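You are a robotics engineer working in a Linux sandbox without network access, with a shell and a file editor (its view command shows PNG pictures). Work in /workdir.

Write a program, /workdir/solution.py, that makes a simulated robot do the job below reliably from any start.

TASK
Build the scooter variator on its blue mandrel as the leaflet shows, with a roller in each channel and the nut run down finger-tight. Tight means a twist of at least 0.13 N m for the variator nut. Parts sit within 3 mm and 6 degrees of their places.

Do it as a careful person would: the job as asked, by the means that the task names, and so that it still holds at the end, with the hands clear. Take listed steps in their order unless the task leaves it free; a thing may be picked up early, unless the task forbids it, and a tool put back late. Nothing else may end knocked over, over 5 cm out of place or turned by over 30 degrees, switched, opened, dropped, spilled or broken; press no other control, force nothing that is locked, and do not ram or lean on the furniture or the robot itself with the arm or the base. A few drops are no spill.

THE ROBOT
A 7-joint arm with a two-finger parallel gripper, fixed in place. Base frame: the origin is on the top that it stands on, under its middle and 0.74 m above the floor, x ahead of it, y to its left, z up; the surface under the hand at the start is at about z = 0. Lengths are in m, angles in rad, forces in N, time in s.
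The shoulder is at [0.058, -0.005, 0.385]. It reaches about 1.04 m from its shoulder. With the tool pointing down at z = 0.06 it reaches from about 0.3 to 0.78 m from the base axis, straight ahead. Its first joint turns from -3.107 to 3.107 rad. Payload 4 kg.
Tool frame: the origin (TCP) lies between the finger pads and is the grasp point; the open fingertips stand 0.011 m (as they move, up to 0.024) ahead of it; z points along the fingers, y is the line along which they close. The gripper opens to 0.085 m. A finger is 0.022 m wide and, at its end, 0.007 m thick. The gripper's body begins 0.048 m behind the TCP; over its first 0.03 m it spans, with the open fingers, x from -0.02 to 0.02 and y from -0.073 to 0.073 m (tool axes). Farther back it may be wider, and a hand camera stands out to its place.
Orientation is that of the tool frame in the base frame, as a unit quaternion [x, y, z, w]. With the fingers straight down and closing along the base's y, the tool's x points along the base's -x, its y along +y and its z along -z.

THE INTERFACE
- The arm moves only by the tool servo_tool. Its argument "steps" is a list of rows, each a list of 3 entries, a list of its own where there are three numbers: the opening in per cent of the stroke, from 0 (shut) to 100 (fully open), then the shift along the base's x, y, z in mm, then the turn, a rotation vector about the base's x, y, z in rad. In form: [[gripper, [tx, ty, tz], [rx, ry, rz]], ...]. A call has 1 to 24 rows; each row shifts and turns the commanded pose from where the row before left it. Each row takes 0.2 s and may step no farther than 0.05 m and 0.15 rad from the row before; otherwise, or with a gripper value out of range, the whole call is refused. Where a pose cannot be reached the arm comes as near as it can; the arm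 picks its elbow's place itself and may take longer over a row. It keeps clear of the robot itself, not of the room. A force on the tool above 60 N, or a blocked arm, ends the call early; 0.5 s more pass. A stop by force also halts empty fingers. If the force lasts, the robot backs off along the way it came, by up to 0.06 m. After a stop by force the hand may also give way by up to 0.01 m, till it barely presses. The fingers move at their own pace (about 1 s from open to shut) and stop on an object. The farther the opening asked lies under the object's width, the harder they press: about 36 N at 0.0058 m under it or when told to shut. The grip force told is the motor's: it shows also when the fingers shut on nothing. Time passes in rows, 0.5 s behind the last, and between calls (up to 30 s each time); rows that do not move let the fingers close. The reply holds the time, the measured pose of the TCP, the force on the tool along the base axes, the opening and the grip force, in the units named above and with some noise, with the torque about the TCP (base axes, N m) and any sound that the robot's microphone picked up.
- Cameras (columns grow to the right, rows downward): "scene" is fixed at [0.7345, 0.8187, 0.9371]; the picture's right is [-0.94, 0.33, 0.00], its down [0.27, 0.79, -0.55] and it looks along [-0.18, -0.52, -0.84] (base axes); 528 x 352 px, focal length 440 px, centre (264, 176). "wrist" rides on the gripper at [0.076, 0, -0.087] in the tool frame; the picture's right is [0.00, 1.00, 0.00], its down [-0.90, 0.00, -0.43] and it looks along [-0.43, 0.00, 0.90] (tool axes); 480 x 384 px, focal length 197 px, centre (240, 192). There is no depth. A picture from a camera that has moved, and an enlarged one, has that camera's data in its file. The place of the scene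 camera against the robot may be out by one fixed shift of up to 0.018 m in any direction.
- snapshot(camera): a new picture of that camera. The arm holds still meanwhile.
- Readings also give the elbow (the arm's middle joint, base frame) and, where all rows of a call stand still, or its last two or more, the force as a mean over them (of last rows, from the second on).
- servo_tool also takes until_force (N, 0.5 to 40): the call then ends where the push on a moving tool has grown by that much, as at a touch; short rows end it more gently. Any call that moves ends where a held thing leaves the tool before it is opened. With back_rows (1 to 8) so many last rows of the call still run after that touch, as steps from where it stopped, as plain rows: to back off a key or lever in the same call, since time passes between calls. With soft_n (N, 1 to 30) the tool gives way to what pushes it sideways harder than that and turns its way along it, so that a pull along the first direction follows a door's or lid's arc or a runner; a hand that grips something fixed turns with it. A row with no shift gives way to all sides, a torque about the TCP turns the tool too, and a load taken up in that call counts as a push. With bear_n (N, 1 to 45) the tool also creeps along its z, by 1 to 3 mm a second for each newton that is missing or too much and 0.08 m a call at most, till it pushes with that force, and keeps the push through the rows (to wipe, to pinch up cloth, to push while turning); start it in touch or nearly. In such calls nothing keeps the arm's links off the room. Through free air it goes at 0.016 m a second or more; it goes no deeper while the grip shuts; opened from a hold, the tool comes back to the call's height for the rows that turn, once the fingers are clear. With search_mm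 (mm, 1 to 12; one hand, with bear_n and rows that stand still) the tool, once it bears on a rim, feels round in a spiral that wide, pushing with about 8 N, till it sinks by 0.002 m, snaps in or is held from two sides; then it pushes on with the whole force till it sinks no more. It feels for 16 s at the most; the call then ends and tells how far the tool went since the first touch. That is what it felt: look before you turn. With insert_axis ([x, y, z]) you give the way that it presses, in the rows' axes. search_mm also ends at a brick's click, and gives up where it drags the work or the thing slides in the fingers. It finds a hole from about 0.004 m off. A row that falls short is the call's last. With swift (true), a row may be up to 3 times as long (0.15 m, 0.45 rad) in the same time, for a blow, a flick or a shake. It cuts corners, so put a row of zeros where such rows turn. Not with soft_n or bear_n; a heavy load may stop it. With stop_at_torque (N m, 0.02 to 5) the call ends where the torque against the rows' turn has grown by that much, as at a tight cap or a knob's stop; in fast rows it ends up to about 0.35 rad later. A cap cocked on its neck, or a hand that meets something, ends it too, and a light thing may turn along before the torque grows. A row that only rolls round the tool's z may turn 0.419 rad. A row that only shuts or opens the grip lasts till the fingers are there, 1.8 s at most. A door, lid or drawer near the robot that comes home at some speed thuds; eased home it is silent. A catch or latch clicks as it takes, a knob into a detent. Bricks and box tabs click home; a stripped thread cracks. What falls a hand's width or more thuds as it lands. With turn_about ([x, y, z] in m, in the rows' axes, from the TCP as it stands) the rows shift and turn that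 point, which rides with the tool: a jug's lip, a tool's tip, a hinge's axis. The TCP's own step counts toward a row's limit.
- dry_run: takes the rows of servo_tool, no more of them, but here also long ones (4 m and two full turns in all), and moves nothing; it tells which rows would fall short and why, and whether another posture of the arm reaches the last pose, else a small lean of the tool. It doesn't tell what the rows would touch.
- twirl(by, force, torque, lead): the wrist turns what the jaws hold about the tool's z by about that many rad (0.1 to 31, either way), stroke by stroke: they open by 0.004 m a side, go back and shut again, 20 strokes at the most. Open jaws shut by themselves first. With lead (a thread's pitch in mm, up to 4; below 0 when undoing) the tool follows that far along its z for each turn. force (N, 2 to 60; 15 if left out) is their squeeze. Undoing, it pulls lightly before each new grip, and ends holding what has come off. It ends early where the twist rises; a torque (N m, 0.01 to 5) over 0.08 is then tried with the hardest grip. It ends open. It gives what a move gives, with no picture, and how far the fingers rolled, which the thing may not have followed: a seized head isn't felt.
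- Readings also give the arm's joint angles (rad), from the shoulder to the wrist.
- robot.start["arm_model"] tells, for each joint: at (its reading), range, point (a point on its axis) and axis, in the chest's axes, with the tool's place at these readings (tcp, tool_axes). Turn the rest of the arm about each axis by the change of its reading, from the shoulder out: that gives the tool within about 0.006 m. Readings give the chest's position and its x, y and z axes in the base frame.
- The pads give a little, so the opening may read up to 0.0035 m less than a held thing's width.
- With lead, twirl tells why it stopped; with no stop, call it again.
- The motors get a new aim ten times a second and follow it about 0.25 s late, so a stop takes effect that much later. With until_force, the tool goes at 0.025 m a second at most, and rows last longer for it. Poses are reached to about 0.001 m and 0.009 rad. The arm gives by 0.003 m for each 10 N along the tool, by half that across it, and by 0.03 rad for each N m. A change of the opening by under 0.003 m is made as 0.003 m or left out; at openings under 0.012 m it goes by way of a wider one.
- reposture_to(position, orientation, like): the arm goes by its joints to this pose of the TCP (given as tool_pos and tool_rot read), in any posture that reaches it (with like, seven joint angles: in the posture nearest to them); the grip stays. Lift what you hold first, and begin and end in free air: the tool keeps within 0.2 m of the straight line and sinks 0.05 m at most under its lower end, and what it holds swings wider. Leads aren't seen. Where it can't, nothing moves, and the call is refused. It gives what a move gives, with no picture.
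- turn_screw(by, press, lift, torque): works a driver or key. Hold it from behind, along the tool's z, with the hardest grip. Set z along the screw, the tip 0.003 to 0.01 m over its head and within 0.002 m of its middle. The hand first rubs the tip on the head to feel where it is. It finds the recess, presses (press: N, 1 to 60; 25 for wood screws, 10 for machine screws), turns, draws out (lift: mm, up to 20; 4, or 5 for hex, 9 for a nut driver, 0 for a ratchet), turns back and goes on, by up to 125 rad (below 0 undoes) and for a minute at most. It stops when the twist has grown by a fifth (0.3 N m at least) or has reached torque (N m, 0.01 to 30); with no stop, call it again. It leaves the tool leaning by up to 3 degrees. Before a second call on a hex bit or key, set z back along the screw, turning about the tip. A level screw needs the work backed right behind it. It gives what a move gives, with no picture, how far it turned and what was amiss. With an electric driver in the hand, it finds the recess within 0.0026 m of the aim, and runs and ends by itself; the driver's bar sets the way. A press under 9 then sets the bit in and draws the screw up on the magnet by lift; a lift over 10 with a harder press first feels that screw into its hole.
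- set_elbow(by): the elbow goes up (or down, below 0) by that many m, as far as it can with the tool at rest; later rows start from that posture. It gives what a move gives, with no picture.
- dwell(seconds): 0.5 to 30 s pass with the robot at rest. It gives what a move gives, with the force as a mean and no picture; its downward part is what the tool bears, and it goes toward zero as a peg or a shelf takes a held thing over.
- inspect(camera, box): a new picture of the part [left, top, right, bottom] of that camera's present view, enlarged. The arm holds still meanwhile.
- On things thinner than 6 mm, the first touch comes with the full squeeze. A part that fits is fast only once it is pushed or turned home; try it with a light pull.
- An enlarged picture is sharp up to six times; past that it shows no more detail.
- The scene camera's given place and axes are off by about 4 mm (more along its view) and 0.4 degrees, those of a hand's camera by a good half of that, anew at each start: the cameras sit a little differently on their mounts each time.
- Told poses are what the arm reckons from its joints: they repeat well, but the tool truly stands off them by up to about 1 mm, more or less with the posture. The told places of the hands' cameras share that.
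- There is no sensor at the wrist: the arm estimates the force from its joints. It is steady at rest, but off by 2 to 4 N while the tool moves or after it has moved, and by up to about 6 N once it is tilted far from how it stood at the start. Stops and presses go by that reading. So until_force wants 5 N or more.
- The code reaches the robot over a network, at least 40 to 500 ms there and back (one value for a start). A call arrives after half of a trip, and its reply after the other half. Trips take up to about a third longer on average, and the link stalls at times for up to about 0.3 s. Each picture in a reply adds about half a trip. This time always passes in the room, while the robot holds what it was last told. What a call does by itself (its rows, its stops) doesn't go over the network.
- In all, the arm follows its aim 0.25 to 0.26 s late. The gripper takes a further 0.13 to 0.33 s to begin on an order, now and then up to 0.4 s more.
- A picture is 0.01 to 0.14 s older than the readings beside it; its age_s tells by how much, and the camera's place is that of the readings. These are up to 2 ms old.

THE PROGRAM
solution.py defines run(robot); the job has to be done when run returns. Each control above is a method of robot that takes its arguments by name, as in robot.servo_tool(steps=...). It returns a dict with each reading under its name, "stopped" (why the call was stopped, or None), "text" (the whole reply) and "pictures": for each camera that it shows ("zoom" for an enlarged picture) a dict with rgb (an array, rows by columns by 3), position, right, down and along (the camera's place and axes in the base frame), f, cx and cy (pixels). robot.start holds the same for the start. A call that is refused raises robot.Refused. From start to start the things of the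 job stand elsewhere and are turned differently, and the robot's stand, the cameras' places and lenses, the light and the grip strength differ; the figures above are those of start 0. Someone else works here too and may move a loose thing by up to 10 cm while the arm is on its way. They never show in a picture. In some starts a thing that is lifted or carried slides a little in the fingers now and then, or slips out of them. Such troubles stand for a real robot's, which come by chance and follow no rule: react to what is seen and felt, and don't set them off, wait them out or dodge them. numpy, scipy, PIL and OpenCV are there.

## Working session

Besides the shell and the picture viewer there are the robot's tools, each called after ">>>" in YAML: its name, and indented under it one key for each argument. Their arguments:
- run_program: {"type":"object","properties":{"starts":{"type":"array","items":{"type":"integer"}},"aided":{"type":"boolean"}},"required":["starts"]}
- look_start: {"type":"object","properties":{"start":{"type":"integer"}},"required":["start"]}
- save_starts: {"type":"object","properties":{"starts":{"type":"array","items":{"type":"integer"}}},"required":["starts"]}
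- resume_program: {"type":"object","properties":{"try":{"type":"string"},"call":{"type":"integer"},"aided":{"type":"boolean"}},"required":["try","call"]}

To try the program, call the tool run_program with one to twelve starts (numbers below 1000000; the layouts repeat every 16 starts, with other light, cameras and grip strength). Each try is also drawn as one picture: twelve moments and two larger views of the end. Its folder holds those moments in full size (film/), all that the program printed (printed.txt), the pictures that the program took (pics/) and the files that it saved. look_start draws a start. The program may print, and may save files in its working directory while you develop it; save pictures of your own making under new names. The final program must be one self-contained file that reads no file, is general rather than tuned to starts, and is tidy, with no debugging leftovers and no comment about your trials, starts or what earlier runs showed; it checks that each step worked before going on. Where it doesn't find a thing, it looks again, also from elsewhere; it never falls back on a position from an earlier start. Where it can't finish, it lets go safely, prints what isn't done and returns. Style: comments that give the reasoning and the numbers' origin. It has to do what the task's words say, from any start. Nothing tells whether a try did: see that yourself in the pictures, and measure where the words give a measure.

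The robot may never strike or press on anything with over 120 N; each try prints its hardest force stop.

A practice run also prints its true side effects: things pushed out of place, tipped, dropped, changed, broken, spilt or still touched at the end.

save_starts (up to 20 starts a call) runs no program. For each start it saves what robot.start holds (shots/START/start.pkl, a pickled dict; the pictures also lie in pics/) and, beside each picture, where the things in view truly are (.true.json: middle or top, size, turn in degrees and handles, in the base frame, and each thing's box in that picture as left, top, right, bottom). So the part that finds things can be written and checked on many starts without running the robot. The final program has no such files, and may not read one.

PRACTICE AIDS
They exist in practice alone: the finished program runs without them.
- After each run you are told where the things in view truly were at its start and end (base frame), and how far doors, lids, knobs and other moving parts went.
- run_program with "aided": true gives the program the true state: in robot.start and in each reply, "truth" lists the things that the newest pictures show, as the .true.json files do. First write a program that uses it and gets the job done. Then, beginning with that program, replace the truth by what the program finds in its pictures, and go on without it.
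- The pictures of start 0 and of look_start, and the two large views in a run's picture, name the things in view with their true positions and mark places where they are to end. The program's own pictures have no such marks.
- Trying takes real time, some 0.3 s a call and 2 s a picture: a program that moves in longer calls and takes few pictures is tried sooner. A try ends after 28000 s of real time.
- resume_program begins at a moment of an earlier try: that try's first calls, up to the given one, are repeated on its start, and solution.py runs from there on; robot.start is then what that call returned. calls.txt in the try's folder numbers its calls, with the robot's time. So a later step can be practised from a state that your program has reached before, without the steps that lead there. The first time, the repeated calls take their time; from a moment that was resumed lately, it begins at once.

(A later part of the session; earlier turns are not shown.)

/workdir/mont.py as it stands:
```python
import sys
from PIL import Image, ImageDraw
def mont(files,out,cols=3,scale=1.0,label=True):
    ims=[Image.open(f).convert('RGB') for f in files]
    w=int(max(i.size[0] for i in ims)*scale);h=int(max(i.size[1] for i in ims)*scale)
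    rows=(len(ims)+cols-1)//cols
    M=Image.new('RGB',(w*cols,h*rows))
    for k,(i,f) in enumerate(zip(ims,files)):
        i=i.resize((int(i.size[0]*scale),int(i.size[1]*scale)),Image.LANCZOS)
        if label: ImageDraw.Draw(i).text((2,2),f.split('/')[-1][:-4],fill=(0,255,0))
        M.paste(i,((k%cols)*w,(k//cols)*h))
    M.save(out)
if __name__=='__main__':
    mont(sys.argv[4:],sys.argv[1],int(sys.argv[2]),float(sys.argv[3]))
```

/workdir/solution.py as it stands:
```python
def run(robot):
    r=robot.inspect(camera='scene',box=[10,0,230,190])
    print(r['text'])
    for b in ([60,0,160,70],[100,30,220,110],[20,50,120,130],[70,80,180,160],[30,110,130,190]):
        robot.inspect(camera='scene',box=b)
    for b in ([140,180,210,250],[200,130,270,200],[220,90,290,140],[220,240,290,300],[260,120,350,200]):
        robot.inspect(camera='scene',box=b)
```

```bash
cd /workdir; python3 -c "
import json,numpy as np,collections
import matplotlib
" ; python3 -c "
import json,numpy as np,collections
for s in range(16):
    d=json.load(open(f'shots/{s}/pics/000_scene.true.json'))
    d2=json.load(open(f'shots/{s}/pics/000_wrist.true.json'))
    T={(t['name'],tuple(t['centre'])):t for t in d['things']+d2['things']}
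    print(s,' '.join(f\"{n.split()[0][:4]}{n.split()[-1][0]}:{np.hypot(c[0]-.06,c[1]):.2f}\"+(f'[z{c[2]} t{t[\"tilt\"]}]' if n=='roller weight' and (t['tilt'] or c[2]!=0.01) else '') for (n,c),t in T.items()))
"; pip list 2>/dev/null
```

```text
0 stard:0.65 finnf:0.79 copps:0.55 longb:0.65 slidf:0.90 rollw:0.57 rollw:0.73 rollw:0.78 rollw:0.56 rollw:0.72 rollw:0.47 rampp:0.46 slidg:0.42 slidg:0.64 slidg:0.51 spacc:0.43
1 stard:0.54 finnf:0.75 copps:0.44 longb:0.70 slidf:0.82 rollw:0.58 rollw:0.51 rollw:0.64 rollw:0.39 rollw:0.64 rollw:0.66 rampp:0.50 slidg:0.51 slidg:0.32 slidg:0.49 spacc:0.28
2 stard:0.53 finnf:0.73 copps:0.47 longb:0.70 slidf:0.85 rollw:0.38 rollw:0.64 rollw:0.74 rollw:0.70 rollw:0.28 rollw:0.59 rampp:0.48 slidg:0.52 slidg:0.46 slidg:0.43 spacc:0.43
3 stard:0.41 finnf:0.77 copps:0.47 longb:0.70 slidf:0.86 rollw:0.55 rollw:0.67 rollw:0.70 rollw:0.39 rollw:0.50 rollw:0.62 rampp:0.47 slidg:0.60 slidg:0.51 slidg:0.32 spacc:0.60
4 stard:0.66 finnf:0.77 copps:0.49 longb:0.76 slidf:0.88 rollw:0.71[z0.01 t6] rollw:0.68 rollw:0.66 rollw:0.60 rollw:0.72[z0.008 t90] rollw:0.36 rampp:0.52 slidg:0.47 slidg:0.43 slidg:0.34 spacc:0.44
5 stard:0.71 finnf:0.78 copps:0.45 longb:0.60 slidf:0.87 rollw:0.63 rollw:0.81 rollw:0.68 rollw:0.68 rollw:0.53 rollw:0.68 rampp:0.48 slidg:0.50 slidg:0.31 slidg:0.43 spacc:0.37
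6 stard:0.49 finnf:0.63 copps:0.30 longb:0.35 slidf:0.70 rollw:0.41 rollw:0.43 rollw:0.39 rollw:0.52 rollw:0.43 rollw:0.58 rampp:0.33 slidg:0.33 slidg:0.20 slidg:0.44 spacc:0.13
7 stard:0.67 finnf:0.72 copps:0.42 longb:0.39 slidf:0.77 rollw:0.79 rollw:0.60 rollw:0.52[z0.017 t4] rollw:0.38 rollw:0.45 rollw:0.61 rampp:0.54 slidg:0.53 slidg:0.45 slidg:0.58 spacc:0.35
8 stard:0.61 finnf:0.67 copps:0.39 longb:0.53 slidf:0.76 rollw:0.58 rollw:0.70 rollw:0.65 rollw:0.60 rollw:0.68 rollw:0.40 rampp:0.43 slidg:0.44 slidg:0.46 slidg:0.35 spacc:0.31
9 stard:0.73 finnf:0.81 copps:0.46 longb:0.72 slidf:0.86 rollw:0.62[z0.017 t1] rollw:0.60 rollw:0.59 rollw:0.65 rollw:0.56 rollw:0.34 rampp:0.48 slidg:0.56 slidg:0.70 slidg:0.47 spacc:0.59
10 stard:0.60 finnf:0.68 copps:0.36 longb:0.77 slidf:0.77 rollw:0.55 rollw:0.55 rollw:0.44 rollw:0.45 rollw:0.62 rollw:0.29 rampp:0.41 slidg:0.27 slidg:0.24 slidg:0.38 spacc:0.57
11 stard:0.74 finnf:0.82 copps:0.45 longb:0.68 slidf:0.87 rollw:0.61 rollw:0.77 rollw:0.72 rollw:0.54 rollw:0.55 rollw:0.64 rampp:0.49 slidg:0.46 slidg:0.52 slidg:0.47 spacc:0.32
12 stard:0.62 finnf:0.82 copps:0.43 longb:0.71 slidf:0.85 rollw:0.56 rollw:0.61 rollw:0.61[z0.015 t0] rollw:0.67 rollw:0.29 rollw:0.57 rampp:0.48 slidg:0.35 slidg:0.41 slidg:0.40 spacc:0.37
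13 stard:0.58 finnf:0.83 copps:0.48 longb:0.73 slidf:0.87 rollw:0.78 rollw:0.75 rollw:0.68 rollw:0.41 rollw:0.52 rollw:0.70 rampp:0.51 slidg:0.50 slidg:0.36 slidg:0.42 spacc:0.46
14 stard:0.62 finnf:0.80 copps:0.52 longb:0.68 slidf:0.82 rollw:0.66 rollw:0.60 rollw:0.40 rollw:0.53 rollw:0.38 rollw:0.52 rampp:0.48 slidg:0.60 slidg:0.35 slidg:0.53 spacc:0.77
15 stard:0.55 finnf:0.63 copps:0.36 longb:0.40 slidf:0.72 rollw:0.35 rollw:0.35 rollw:0.56 rollw:0.46[z0.008 t90] rollw:0.25 rollw:0.39 rampp:0.46 slidg:0.25 slidg:0.22 slidg:0.35 spacc:0.20Traceback (most recent call last):
  File "<string>", line 3, in <module>
    import matplotlib
ModuleNotFoundError: No module named 'matplotlib'
```

```bash
cd /workdir; pip list 2>/dev/null | head -30; which gcc g++ cc; python3 -c "
import pickle,json,numpy as np
for s in range(16):
    d=pickle.load(open(f'shots/{s}/start.pkl','rb'))
    m=d['arm_model']
    T=json.load(open(f'shots/{s}/pics/000_scene.true.json'))['things']
    g=lambda n:[t['centre'][:2] for t in T if t['name']==n]
    print(s,d['chest position'],m['point'][0],np.round(d['chest axes'][0],2),d['joint angles'],g('sliding face'),g('spacer collar'))
"
```

```text
0 [-0.0, 0.0001, 0.3848] [0.06, 0.0, -0.1283] [1. 0. 0.] [-0.387, 0.609, -0.941, 1.508, 0.503, 1.283, 2.531] [[0.899, 0.315]] [[0.482, -0.086]]
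1 [0.0, -0.0002, 0.3848] [0.06, 0.0, -0.1283] [ 1. -0.  0.] [0.503, 0.471, -0.218, 1.309, 0.099, 1.37, 2.423] [[0.808, 0.336]] [[0.333, 0.069]]
2 [0.0002, 0.0001, 0.3848] [0.06, 0.0, -0.1283] [1. 0. 0.] [0.01, 0.583, -0.66, 1.211, 0.347, 1.457, 2.513] [[0.425, 0.771]] [[0.091, 0.426]]
3 [0.0001, 0.0, 0.3848] [0.06, 0.0, -0.1283] [ 1. -0.  0.] [0.075, 0.281, 0.665, 1.649, -0.18, 1.274, -2.519] [[0.862, 0.308]] [[0.506, 0.398]]
4 [-0.0001, 0.0001, 0.3847] [0.06, 0.0, -0.1283] [1. 0. 0.] [1.237, 0.347, -0.065, 1.557, 0.023, 1.237, 1.836] [[0.401, 0.81]] [[0.13, 0.431]]
5 [-0.0001, -0.0001, 0.3848] [0.06, 0.0, -0.1283] [ 1. -0.  0.] [0.794, 0.504, -0.016, 1.4, 0.009, 1.237, 2.332] [[0.878, 0.291]] [[0.364, 0.216]]
6 [0.0002, 0.0001, 0.3848] [0.06, 0.0, -0.1283] [ 1. -0.  0.] [-0.173, 0.323, -0.665, 1.632, 0.208, 1.258, 2.609] [[0.722, 0.215]] [[0.176, 0.051]]
7 [0.0001, 0.0002, 0.3848] [0.06, 0.0, -0.1283] [1. 0. 0.] [1.22, 0.222, -0.07, 1.538, 0.016, 1.384, 1.85] [[0.286, 0.736]] [[0.289, 0.264]]
8 [0.0, 0.0001, 0.3846] [0.06, 0.0, -0.1283] [1. 0. 0.] [1.183, 0.384, -0.119, 1.641, 0.051, 1.119, 1.827] [[0.33, 0.714]] [[0.214, 0.267]]
9 [-0.0002, 0.0001, 0.3848] [0.06, 0.0, -0.1283] [ 1. -0.  0.] [1.204, 0.342, -0.08, 1.557, 0.03, 1.241, 1.85] [[0.872, 0.283]] [[0.636, 0.112]]
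10 [-0.0002, -0.0002, 0.3847] [0.06, 0.0, -0.1283] [ 1. -0.  0.] [0.85, 0.309, -0.122, 1.604, 0.04, 1.23, 2.161] [[0.785, 0.247]] [[0.564, 0.27]]
11 [-0.0, 0.0002, 0.385] [0.06, 0.0, -0.1283] [1. 0. 0.] [-0.723, 0.398, -1.173, 1.656, 0.377, 1.339, 2.63] [[0.883, 0.276]] [[0.356, 0.114]]
12 [0.0002, -0.0002, 0.3849] [0.06, 0.0, -0.1283] [1. 0. 0.] [0.693, 0.466, -0.065, 1.283, 0.028, 1.395, 2.386] [[0.408, 0.774]] [[0.308, 0.277]]
13 [0.0001, -0.0001, 0.3848] [0.06, 0.0, -0.1283] [1. 0. 0.] [0.456, 0.478, -0.241, 1.347, 0.112, 1.328, 2.445] [[0.366, 0.817]] [[0.396, 0.319]]
14 [-0.0001, -0.0, 0.3848] [0.06, 0.0, -0.1283] [1. 0. 0.] [1.559, 0.469, -0.775, 1.457, 0.332, 1.344, 0.791] [[0.386, 0.751]] [[0.491, 0.642]]
15 [-0.0001, 0.0001, 0.3848] [0.06, 0.0, -0.1283] [1. 0. 0.] [-0.628, 0.593, -1.232, 1.595, 0.569, 1.363, 2.47] [[0.729, 0.269]] [[0.246, -0.075]]which: no gcc in (/usr/local/sbin:/usr/local/bin:/usr/sbin:/usr/bin:/sbin:/bin)
which: no g++ in (/usr/local/sbin:/usr/local/bin:/usr/sbin:/usr/bin:/sbin:/bin)
which: no cc in (/usr/local/sbin:/usr/local/bin:/usr/sbin:/usr/bin:/sbin:/bin)
```

```bash
mkdir -p /workdir/dev && cd /workdir && cat > dev/base.py <<'E'
import numpy as np, time, pickle
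from scipy.spatial.transform import Rotation as Rot
import cv2
Z=np.array([0,0,1.])
CAM=np.array([0.076,0,-0.087])
def tool_rot(yaw,tilt=0.):
    """tool x (camera side) points along yaw; fingers lean toward that side by tilt"""
    x=np.array([np.cos(yaw),np.sin(yaw),0]); z=-Z; y=np.cross(z,x)
    x,z=x*np.cos(tilt)-z*np.sin(tilt), z*np.cos(tilt)+x*np.sin(tilt)
    return np.column_stack([x,y,z])
class Kin:
    def __init__(s,st):
        m=st['arm_model']; s.q0=np.array(m['at']); s.rng=np.array(m['range'])
        C=np.array(st['chest axes']).T; c=np.array(st['chest position'])
        s.pt=np.array(m['point'])@C.T+c; s.ax=np.array(m['axis'])@C.T
        s.ax/=np.linalg.norm(s.ax,axis=1)[:,None]
        s.tcp=C@m['tcp']+c; s.R=Rot.from_matrix(C@np.array(m['tool_axes']).T).as_matrix()
    def fk(s,q):
        Rs=Rot.from_rotvec(s.ax*(q-s.q0)[:,None]).as_matrix()
        R=np.eye(3);t=np.zeros(3);P=[];A=[]
        for i in range(7):
            P.append(R@s.pt[i]+t);A.append(R@s.ax[i])
            t=t+R@(s.pt[i]-Rs[i]@s.pt[i]);R=R@Rs[i]
        return R@s.tcp+t,R@s.R,np.array(P),np.array(A)
    def ik(s,p,R,q=None):
        if q is None:
            w=p-0.31*R[:,2]; az=np.arctan2(w[1],w[0]-0.06)
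            j7=(np.arctan2(R[1,0],R[0,0])-az+np.pi)%(2*np.pi)-np.pi
            q=np.array([az,0.6,0,1.3,0,1.1,j7])
        q=np.array(q,float)
        for it in range(60):
            t,Q,P,A=s.fk(q)
            e=np.r_[p-t,0.3*Rot.from_matrix(R@Q.T).as_rotvec()]
            if np.linalg.norm(e)<1e-4: return q
            J=np.vstack([np.cross(A,t-P).T,0.3*A.T]); J[:,2]*=0.1
            d=J.T@np.linalg.solve(J@J.T+1e-4*np.eye(6),e); d[2]*=0.1
            q=np.clip(q+d*min(1,0.4/np.abs(d).max()),s.rng[:,0]+0.03,s.rng[:,1]-0.03)
        return None
class Arm:
    def __init__(s,robot):
        s.r=robot; s.kin=Kin(robot.start); s.last=robot.start; s.g=100; s.log=[]
    @property
    def p(s): return np.array(s.last['tool_pos'])
    @property
    def R(s): return Rot.from_quat(s.last['tool_rot']).as_matrix()
    def call(s,name,**k):
        r=getattr(s.r,name)(**k)
        if 'tool_pos' in r: s.last=r
        return r
    def rows(s,p,R,v=0.04,w=0.12):
        d=(np.array(p)-s.p); rv=Rot.from_matrix(R@s.R.T).as_rotvec()
        n=int(max(1,np.ceil(np.linalg.norm(d)/v),np.ceil(np.linalg.norm(rv)/w)))
        return [[s.g,(d*1000/n).tolist(),(rv/n).tolist()]]*n
    def move(s,p,R=None,v=0.04,**k):
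        R=s.R if R is None else R
        rows=s.rows(p,R,v)
        while rows:
            r=s.call('servo_tool',steps=rows[:24],**k); rows=rows[24:]
            if r['stopped']: break
        return r
    def grip(s,g):
        s.g=g
        return s.call('servo_tool',steps=[[g,[0,0,0],[0,0,0]]])
    def repost(s,p,R):
        q=s.kin.ik(np.array(p),R)
        k={} if q is None else dict(like=q.tolist())
        return s.call('reposture_to',position=list(map(float,p)),orientation=Rot.from_matrix(R).as_quat().tolist(),**k)
def proj(pic,P):
    d=np.asarray(P)-pic['position']
    z=d@pic['along']
    return np.stack([pic['cx']+pic['f']*(d@pic['right'])/z,pic['cy']+pic['f']*(d@pic['down'])/z],-1)
def zoom_on(a,P,rad,cam='wrist'):
    pic=a.call('snapshot',camera=cam)['pictures'][cam]
    u=proj(pic,P); r=max(32,pic['f']*rad/np.linalg.norm(np.array(P)-pic['position']))
    H,W=pic['rgb'].shape[:2]
    b=[max(0,u[0]-r*1.25),max(0,u[1]-r),min(W,u[0]+r*1.25),min(H,u[1]+r)]
    return a.call('inspect',camera=cam,box=[int(x) for x in b])
E
cat > dev/e1.py <<'E'
def run(robot):
    a=Arm(robot)
    print(robot.start.keys()); print(robot.start['truth'])
    T=np.radians(25.4)
    az=np.arctan2(0.2,0.55)
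    R=tool_rot(az,T)
    t0=time.time()
    r=a.repost(np.array([0.55,0.2,0.5])-R@CAM,R); print(r['text'],r.keys(),time.time()-t0)
    r=a.call('snapshot',camera='wrist'); print(r['text'],r.keys(),time.time()-t0)
    print(r['truth'])
    r=a.move(a.p+[0,0,-0.1]); print(r['text'],r.keys(),r['pictures'].keys(),time.time()-t0)
    r=a.call('snapshot',camera='scene');print(r['text'])
    for g in (50,20,0,100):
        r=a.grip(g); print(r['text'],time.time()-t0)
        a.call('snapshot',camera='wrist')
    r=a.call('dry_run',steps=[[100,[400,0,-200],[0,0,0]]]); print(r)
    r=a.call('dwell',seconds=0.5); print(r['text'])
E
cat dev/base.py dev/e1.py > solution.py
```

```text
(no output)
```

>>> run_program:
  starts: [1]
  aided: true

```text
start 1: the program ran to its end; ended at 24 s after 14 calls; force stops 0; side effects: none; picture: runs/004_start1/film.png
truly, at the start (base frame, m): starter dog middle [0.52, 0.28, 0.005], turned -23.0 degrees; finned drive face middle [0.619, 0.505, 0.016], turned -105.0 degrees; copper shim middle [0.456, 0.199, 0.015], turned -154.0 degrees; long drive boss middle [0.689, 0.303, 0.018], turned 172.0 degrees; sliding face middle [0.808, 0.336, 0.021], turned -133.0 degrees; roller weight middle [0.635, -0.004, 0.01], turned 52.0 degrees; roller weight middle [0.553, -0.144, 0.01], turned -134.0 degrees; roller weight middle [0.607, 0.328, 0.01], turned -145.0 degrees; roller weight middle [0.446, 0.061, 0.01], turned -168.0 degrees; roller weight middle [0.686, 0.155, 0.01], turned 18.0 degrees; roller weight middle [0.72, 0.027, 0.01], turned 61.0 degrees; ramp plate middle [0.554, 0.08, 0.009], turned 142.0 degrees; slide guide middle [0.458, 0.319, 0.008], turned -92.0 degrees; slide guide middle [0.349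, 0.133, 0.008], turned -169.0 degrees; slide guide middle [0.544, -0.052, 0.008], turned -152.0 degrees; spacer collar middle [0.333, 0.069, 0.006], turned 176.0 degrees
truly, at the end (base frame, m): starter dog middle [0.52, 0.28, 0.005], turned -23.0 degrees; finned drive face middle [0.619, 0.505, 0.016], turned -105.0 degrees; copper shim middle [0.456, 0.199, 0.015], turned -154.0 degrees; long drive boss middle [0.689, 0.303, 0.018], turned 172.0 degrees; sliding face middle [0.808, 0.336, 0.021], turned -133.0 degrees; roller weight middle [0.635, -0.004, 0.01], turned 52.0 degrees; roller weight middle [0.553, -0.144, 0.01], turned -134.0 degrees; roller weight middle [0.607, 0.328, 0.01], turned -145.0 degrees; roller weight middle [0.446, 0.061, 0.01], turned -168.0 degrees; roller weight middle [0.686, 0.155, 0.01], turned 18.0 degrees; roller weight middle [0.72, 0.027, 0.01], turned 61.0 degrees; ramp plate middle [0.554, 0.08, 0.009], turned 142.0 degrees; slide guide middle [0.458, 0.319, 0.008], turned -92.0 degrees; slide guide middle [0.349, 0.133, 0.008], turned -169.0 degrees; slide guide middle [0.544, -0.052, 0.008], turned -152.0 degrees; spacer collar middle [0.333, 0.069, 0.006], turned 176.0 degrees
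6], 'size': [0.116, 0.116, 0.031], 'yaw': -105.0, 'tilt': 0, 'foot_top_z': [0.0, 0.031]}, {'name': 'copper shim', 'centre': [0.456, 0.199, 0.015], 'size': [0.03, 0.03, 0.002], 'yaw': -154.0, 'tilt': 0, 'foot_top_z': [0.014, 0.016]}, {'name': 'long drive boss', 'centre': [0.689, 0.303, 0.018], 'size': [0.024, 0.024, 0.035], 'yaw': 172.0, 'tilt': 0, 'foot_top_z': [0.0, 0.035]}, {'name': 'sliding face', 'centre': [0.808, 0.336, 0.021], 'size': [0.116, 0.115, 0.042], 'yaw': -133.0, 'tilt': 0, 'foot_top_z': [0.0, 0.042]}, {'name': 'roller weight', 'centre': [0.635, -0.004, 0.01], 'size': [0.02, 0.015, 0.02], 'yaw': 52.0, 'tilt': 0, 'foot_top_z': [0.0, 0.02]}, {'name': 'roller weight', 'centre': [0.553, -0.144, 0.01], 'size': [0.02, 0.015, 0.02], 'yaw': -134.0, 'tilt': 0, 'foot_top_z': [0.0, 0.02]}, {'name': 'roller weight', 'centre': [0.607, 0.328, 0.01], 'size': [0.02, 0.015, 0.02], 'yaw': -145.0, 'tilt': 0, 'foot_top_z': [0.0, 0.02]}, {'name': 'roller weight', 'centre': [0.446, 0.061, 0.01], 'size': [0.02, 0.015, 0.02], 'yaw': -168.0, 'tilt': 0, 'foot_top_z': [0.0, 0.02]}, {'name': 'roller weight', 'centre': [0.686, 0.155, 0.01], 'size': [0.02, 0.015, 0.02], 'yaw': 18.0, 'tilt': 0, 'foot_top_z': [0.0, 0.02]}, {'name': 'roller weight', 'centre': [0.72, 0.027, 0.01], 'size': [0.02, 0.015, 0.02], 'yaw': 61.0, 'tilt': 0, 'foot_top_z': [0.0, 0.02]}, {'name': 'ramp plate', 'centre': [0.554, 0.08, 0.009], 'size': [0.108, 0.108, 0.017], 'yaw': 142.0, 'tilt': 0, 'foot_top_z': [0.0, 0.017]}, {'name': 'slide guide', 'centre': [0.458, 0.319, 0.008], 'size': [0.014, 0.018, 0.016], 'yaw': -92.0, 'tilt': 0, 'foot_top_z': [0.0, 0.016]}, {'name': 'slide guide', 'centre': [0.349, 0.133, 0.008], 'size': [0.014, 0.018, 0.016], 'yaw': -169.0, 'tilt': 0, 'foot_top_z': [0.0, 0.016]}, {'name': 'slide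 guide', 'centre': [0.544, -0.052, 0.008], 'size': [0.014, 0.018, 0.016], 'yaw': -152.0, 'tilt': 0, 'foot_top_z': [0.0, 0.016]}, {'name': 'spacer collar', 'centre': [0.333, 0.069, 0.006], 'size': [0.026, 0.026, 0.012], 'yaw': 176.0, 'tilt': 0, 'foot_top_z': [0.0, 0.012]}], 'pictures': {}}
time: 23.6
tool_pos: [0.5201, 0.1892, 0.2892]
tool_rot: [0.961, 0.169, 0.217, -0.038]
ft_force: [-0.7, -1.4, -1.0]
mean force: [-0.76, -1.3, -0.94]
torque: [0.12, -0.16, -0.07]
width: 0.0851
grip_force: 0.1
joint angles: [0.426, 0.326, 0.031, 1.998, 0.028, 0.374, -0.072]
elbow: [0.1851, 0.051, 0.7829]
chest position: [0.0, -0.0002, 0.3848]
chest axes: [[1.0, 0.0, 0.0], [0.0, 1.0, 0.0], [0.0, 0.0, 1.0]]
```

>>> save_starts:
  starts: [16,22,32,1000]

```text
shots/16: start.pkl, pics/000_scene.true.json, pics/000_wrist.true.json
shots/22: start.pkl, pics/000_scene.true.json, pics/000_wrist.true.json
shots/32: start.pkl, pics/000_scene.true.json, pics/000_wrist.true.json
shots/1000: start.pkl, pics/000_scene.true.json, pics/000_wrist.true.json
```

```bash
cd /workdir; cut -c1-260 runs/004_start1/printed.txt | grep -v -e chest -e elbow; ls runs/004_start1/pics | grep png; cat runs/004_start1/calls.txt; python3 -c "
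import json,pickle
for s in (0,16,32,6,22,8,1000):
    T=json.load(open(f'shots/{s}/pics/000_scene.true.json'))['things']
    d=pickle.load(open(f'shots/{s}/start.pkl','rb'))
    print(s,d['tool_pos'],d['pictures']['scene']['position'],[(t['centre'][:2],t['yaw']) for t in T if t['name'] in('sliding face','spacer collar','starter dog')])
"
```

```text
[{'name': 'starter dog', 'centre': [0.52, 0.28, 0.005], 'size': [0.045, 0.045, 0.01], 'yaw': -23.0, 'tilt': 0, 'foot_top_z': [0.0, 0.01]}, {'name': 'finned drive face', 'centre': [0.619, 0.505, 0.016], 'size': [0.116, 0.116, 0.031], 'yaw': -105.0, 'tilt': 0, '
time: 8.3
tool_pos: [0.5211, 0.1893, 0.3889]
tool_rot: [0.96, 0.17, 0.217, -0.039]
ft_force: [-1.8, -2.8, 0.5]
torque: [0.23, -0.22, -0.03]
width: 0.0851
grip_force: 0.1
joint angles: [0.428, 0.188, 0.033, 1.808, 0.021, 0.702, -0.059]
taken dict_keys(['stopped', 'text', 'taken', 'truth', 'pictures']) 3.8528366088867188
[{'name': 'starter dog', 'centre': [0.52, 0.28, 0.005], 'size': [0.045, 0.045, 0.01], 'yaw': -23.0, 'tilt': 0, 'foot_top_z': [0.0, 0.01]}, {'name': 'finned drive face', 'centre': [0.619, 0.505, 0.016], 'size': [0.116, 0.116, 0.031], 'yaw': -105.0, 'tilt': 0, '
time: 10.6
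tool_pos: [0.5201, 0.1888, 0.2889]
tool_rot: [0.961, 0.169, 0.217, -0.038]
ft_force: [-1.3, -3.5, 0.2]
torque: [0.41, -0.17, 0.04]
width: 0.0851
grip_force: 0.0
joint angles: [0.424, 0.326, 0.031, 2.0, 0.028, 0.372, -0.072]
joints allow a turn about the tool's z of: [4.014, -4.189]
taken
time: 13.2
tool_pos: [0.52, 0.1888, 0.2893]
tool_rot: [0.961, 0.169, 0.217, -0.038]
ft_force: [-1.2, -3.2, -0.1]
mean force: [-1.25, -3.23, -0.08]
torque: [0.38, -0.18, 0.07]
width: 0.0429
grip_force: 0.0
joint angles: [0.424, 0.325, 0.031, 1.998, 0.028, 0.374, -0.072]
joints allow a turn about the tool's z of: [4.014, -4.189]
time: 15.5
tool_pos: [0.52, 0.1888, 0.2892]
tool_rot: [0.961, 0.169, 0.217, -0.038]
ft_force: [-1.2, -3.2, 0.0]
mean force: [-1.22, -3.19, -0.02]
torque: [0.38, -0.17, 0.07]
width: 0.0167
grip_force: 0.0
joint angles: [0.424, 0.325, 0.031, 1.998, 0.028, 0.374, -0.072]
joints allow a turn about the tool's z of: [4.014, -4.189]
time: 17.7
tool_pos: [0.52, 0.1888, 0.2893]
tool_rot: [0.961, 0.169, 0.217, -0.038]
ft_force: [-1.1, -3.2, 0.0]
mean force: [-1.19, -3.18, 0.03]
torque: [0.39, -0.15, 0.07]
width: 0.0
grip_force: 27.4
joint angles: [0.424, 0.325, 0.031, 1.998, 0.028, 0.374, -0.072]
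joints allow a turn about the tool's z of: [4.014, -4.189]
time: 20.9
tool_pos: [0.5201, 0.1891, 0.2892]
tool_rot: [0.961, 0.169, 0.217, -0.038]
ft_force: [-0.8, -1.4, -0.9]
mean force: [-0.87, -2.05, -0.56]
torque: [0.12, -0.16, -0.08]
width: 0.0851
grip_force: 0.0
joint angles: [0.426, 0.326, 0.031, 1.998, 0.028, 0.374, -0.072]
joints allow a turn about the tool's z of: [4.014, -4.189]
{'stopped': None, 'text': 'would fall short: row 1 (row 1: joint 4 at its end (1 is at the shoulder); short by 0.014 m and 0.0 rad; no clear posture reaches the last pose from here; it does with the tool turned by [0.175, -0.489, 0.0] rad about the base axes)'
time: 23.6
tool_pos: [0.5201, 0.1892, 0.2892]
tool_rot: [0.961, 0.169, 0.217, -0.038]
ft_force: [-0.7, -1.4, -1.0]
mean force: [-0.76, -1.3, -0.94]
torque: [0.12, -0.16, -0.07]
width: 0.0851
grip_force: 0.1
joint angles: [0.426, 0.326, 0.031, 1.998, 0.028, 0.374, -0.072]
000_scene.png
000_wrist.png
003_wrist.png
005_scene.png
007_wrist.png
009_wrist.png
012_wrist.png
014_wrist.png
1 8.3 s reposture_to
2 8.8 s snapshot
3 10.6 s servo_tool
4 11.0 s snapshot
5 13.2 s servo_tool
6 13.7 s snapshot
7 15.5 s servo_tool
8 15.9 s snapshot
9 17.7 s servo_tool
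10 18.1 s snapshot
11 20.9 s servo_tool
12 21.4 s snapshot
13 22.1 s dry_run
14 23.6 s dwell
0 [0.5199, 0.0814, 0.3373] [0.7345 0.8187 0.9371] [([0.549, 0.43], 6.0), ([0.899, 0.315], 23.0), ([0.482, -0.086], -89.0)]
16 [0.3605, 0.2855, 0.4195] [0.547  0.6158 1.0692] [([0.549, 0.43], 6.0), ([0.899, 0.315], 23.0), ([0.482, -0.086], -89.0)]
32 [0.4434, 0.2078, 0.3489] [0.6498 0.572  1.0804] [([0.549, 0.43], 6.0), ([0.899, 0.315], 23.0), ([0.482, -0.086], -89.0)]
6 [0.4416, 0.1287, 0.3805] [0.4602 0.4364 1.0696] [([0.44, 0.304], 135.0), ([0.722, 0.215], 50.0), ([0.176, 0.051], 88.0)]
22 [0.5398, 0.0928, 0.3684] [0.5892 0.8086 0.8488] [([0.44, 0.304], 135.0), ([0.722, 0.215], 50.0), ([0.176, 0.051], 88.0)]
8 [0.1895, 0.4191, 0.3287] [-0.1274  0.3996  0.9903] [([0.32, 0.549], -54.0), ([0.33, 0.714], -75.0), ([0.214, 0.267], 98.0)]
1000 [-0.0529, 0.457, 0.3592] [0.0356 0.2243 0.9946] [([0.32, 0.549], -54.0), ([0.33, 0.714], -75.0), ([0.214, 0.267], 98.0)]
```

```bash
cd /workdir; python3 mont.py pics/a.png 3 1.1 runs/004_start1/pics/0{03_wrist,05_scene,07_wrist,09_wrist,12_wrist,14_wrist}.png
```

```text
(no output)
```

View /workdir/pics/a.png

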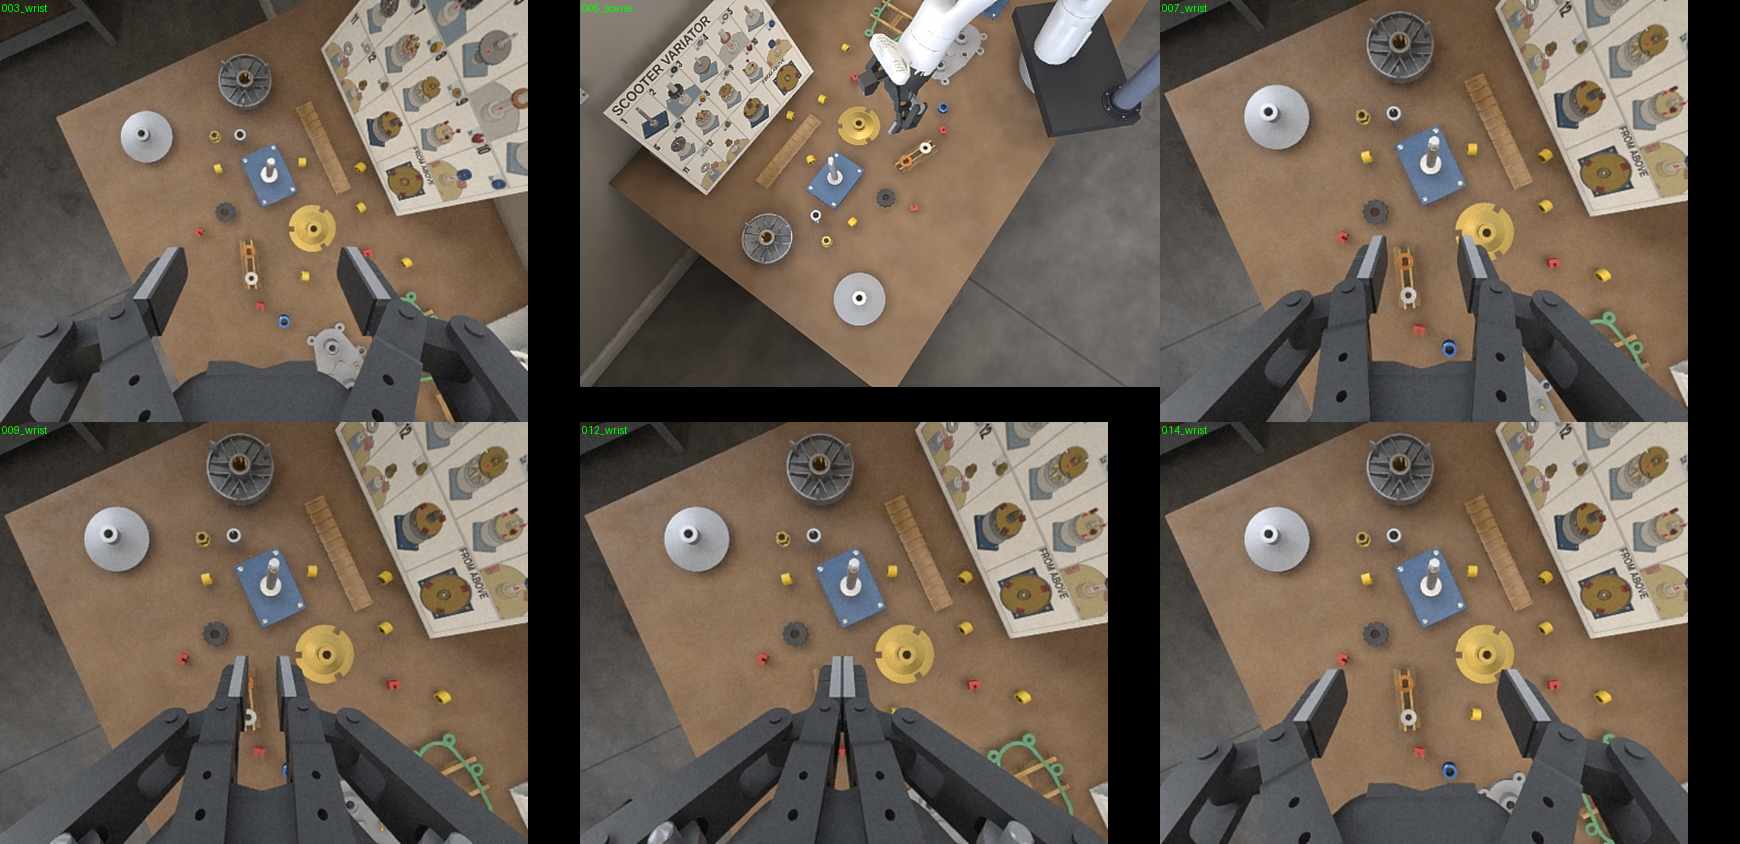

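```bash
cd /workdir; cat >> dev/base.py <<'E'
T0=np.arctan2(0.4283,0.9036)
def view(a,P,yaw,obl,dist,rad,zoom=True):
    """camera aimed at P from dist; obl = lean of the view toward yaw"""
    R=tool_rot(yaw,T0+obl); al=R@np.array([-np.sin(T0),0,np.cos(T0)])
    p=np.array(P)-al*dist-R@CAM
    if a.kin.ik(p,R) is None: print('no ik',P,yaw,obl); return
    if a.p[2]<0.2: a.move([a.p[0],a.p[1],0.2])
    a.move([p[0],p[1],max(p[2],0.2)],R); a.move(p,R)
    r=196.7*rad/dist; r=max(r,32)
    return a.call('inspect',camera='wrist',box=[int(240-1.25*r),int(192-r),int(240+1.25*r),int(192+r)])
E
cat > dev/e2.py <<'E'
def run(robot):
    a=Arm(robot)
    az=np.arctan2(0.2,0.55)
    R=tool_rot(az,T0)
    a.repost(np.array([0.55,0.2,0.5])-R@CAM,R)
    g=[0.458,0.319,0.008]
    for yaw,ob in ((0.6,0),(0.6,0.6),(1.5,0.6),(-0.4,0.7),(0.6,-0.5)): view(a,g,yaw,ob,0.17,0.02)
    g=[0.554,0.08,0.008]
    for yaw,ob in ((0.2,0),(0.2,0.7)): view(a,g,yaw,ob,0.22,0.058)
    g=[0.808,0.336,0.03]
    for yaw,ob,d in ((0.45,0,0.2),(0.45,0.7,0.22),(0.9,0.8,0.22)): view(a,g,yaw,ob,d,0.062)
    g=[0.619,0.505,0.02]
    for yaw,ob in ((0.7,0),(0.7,0.85)): view(a,g,yaw,ob,0.22,0.062)
    g=[0.625,0.2,0.06]
    for yaw,ob in ((0.4,0),(0.4,0.85),(-0.6,0.85)): view(a,g,yaw,ob,0.27,0.08)
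    g=[0.675,0.335,0.01]
    for yaw,ob in ((0.5,0),(0.5,0.7)): view(a,g,yaw,ob,0.2,0.05)
    g=[0.44,0.18,0.015]
    for yaw,ob in ((0.4,0),(1.4,0.5)): view(a,g,yaw,ob,0.2,0.05)
    view(a,[0.52,0.28,0.005],0.5,0,0.17,0.03)
    view(a,[0.446,0.061,0.01],0.1,0.5,0.17,0.02)
    view(a,[0.333,0.069,0.01],0.1,-0.3,0.18,0.02)
E
cat dev/base.py dev/e2.py > solution.py
```

```text
(no output)
```

>>> run_program:
  starts: [1]

```text
start 1: the program ran to its end; ended at 125 s after 63 calls; force stops 0; side effects: none; picture: runs/006_start1/film.png
truly, at the start (base frame, m): starter dog middle [0.52, 0.28, 0.005], turned -23.0 degrees; finned drive face middle [0.619, 0.505, 0.016], turned -105.0 degrees; copper shim middle [0.456, 0.199, 0.015], turned -154.0 degrees; long drive boss middle [0.689, 0.303, 0.018], turned 172.0 degrees; sliding face middle [0.808, 0.336, 0.021], turned -133.0 degrees; roller weight middle [0.635, -0.004, 0.01], turned 52.0 degrees; roller weight middle [0.553, -0.144, 0.01], turned -134.0 degrees; roller weight middle [0.607, 0.328, 0.01], turned -145.0 degrees; roller weight middle [0.446, 0.061, 0.01], turned -168.0 degrees; roller weight middle [0.686, 0.155, 0.01], turned 18.0 degrees; roller weight middle [0.72, 0.027, 0.01], turned 61.0 degrees; ramp plate middle [0.554, 0.08, 0.009], turned 142.0 degrees; slide guide middle [0.458, 0.319, 0.008], turned -92.0 degrees; slide guide middle [0.349, 0.133, 0.008], turned -169.0 degrees; slide guide middle [0.544, -0.052, 0.008], turned -152.0 degrees; spacer collar middle [0.333, 0.069, 0.006], turned 176.0 degrees
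truly, at the end (base frame, m): starter dog middle [0.52, 0.28, 0.005], turned -23.0 degrees; finned drive face middle [0.619, 0.505, 0.016], turned -105.0 degrees; copper shim middle [0.456, 0.199, 0.015], turned -154.0 degrees; long drive boss middle [0.689, 0.303, 0.018], turned 172.0 degrees; sliding face middle [0.808, 0.336, 0.021], turned -133.0 degrees; roller weight middle [0.635, -0.004, 0.01], turned 52.0 degrees; roller weight middle [0.553, -0.144, 0.01], turned -134.0 degrees; roller weight middle [0.607, 0.328, 0.01], turned -145.0 degrees; roller weight middle [0.446, 0.061, 0.01], turned -168.0 degrees; roller weight middle [0.686, 0.155, 0.01], turned 18.0 degrees; roller weight middle [0.72, 0.027, 0.01], turned 61.0 degrees; ramp plate middle [0.554, 0.08, 0.009], turned 142.0 degrees; slide guide middle [0.458, 0.319, 0.008], turned -92.0 degrees; slide guide middle [0.544, -0.052, 0.008], turned -152.0 degrees; variator nut middle [0.675, 0.362, 0.007], turned -178.0 degrees; shim rest middle [0.429, 0.186, 0.007], turned -154.0 degrees
no ik [0.458, 0.319, 0.008] 1.5 0.6
no ik [0.554, 0.08, 0.008] 0.2 0.7
no ik [0.625, 0.2, 0.06] 0.4 0.85
no ik [0.44, 0.18, 0.015] 1.4 0.5
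no ik [0.446, 0.061, 0.01] 0.1 0.5
no ik [0.333, 0.069, 0.01] 0.1 -0.3
```

```bash
cd /workdir; ls runs/006_start1/pics/*zoom.png | xargs -n1 basename | tr '\n' ' '; F=(runs/006_start1/pics/*zoom.png); python3 mont.py pics/a.png 3 1.2 ${F[@]:0:9}; python3 mont.py pics/b.png 3 1.2 ${F[@]:9:9}
```

```text
005_zoom.png 010_zoom.png 015_zoom.png 021_zoom.png 027_zoom.png 032_zoom.png 037_zoom.png 042_zoom.png 047_zoom.png 052_zoom.png 057_zoom.png 061_zoom.png 066_zoom.png 071_zoom.png 076_zoom.png 081_zoom.png 
```

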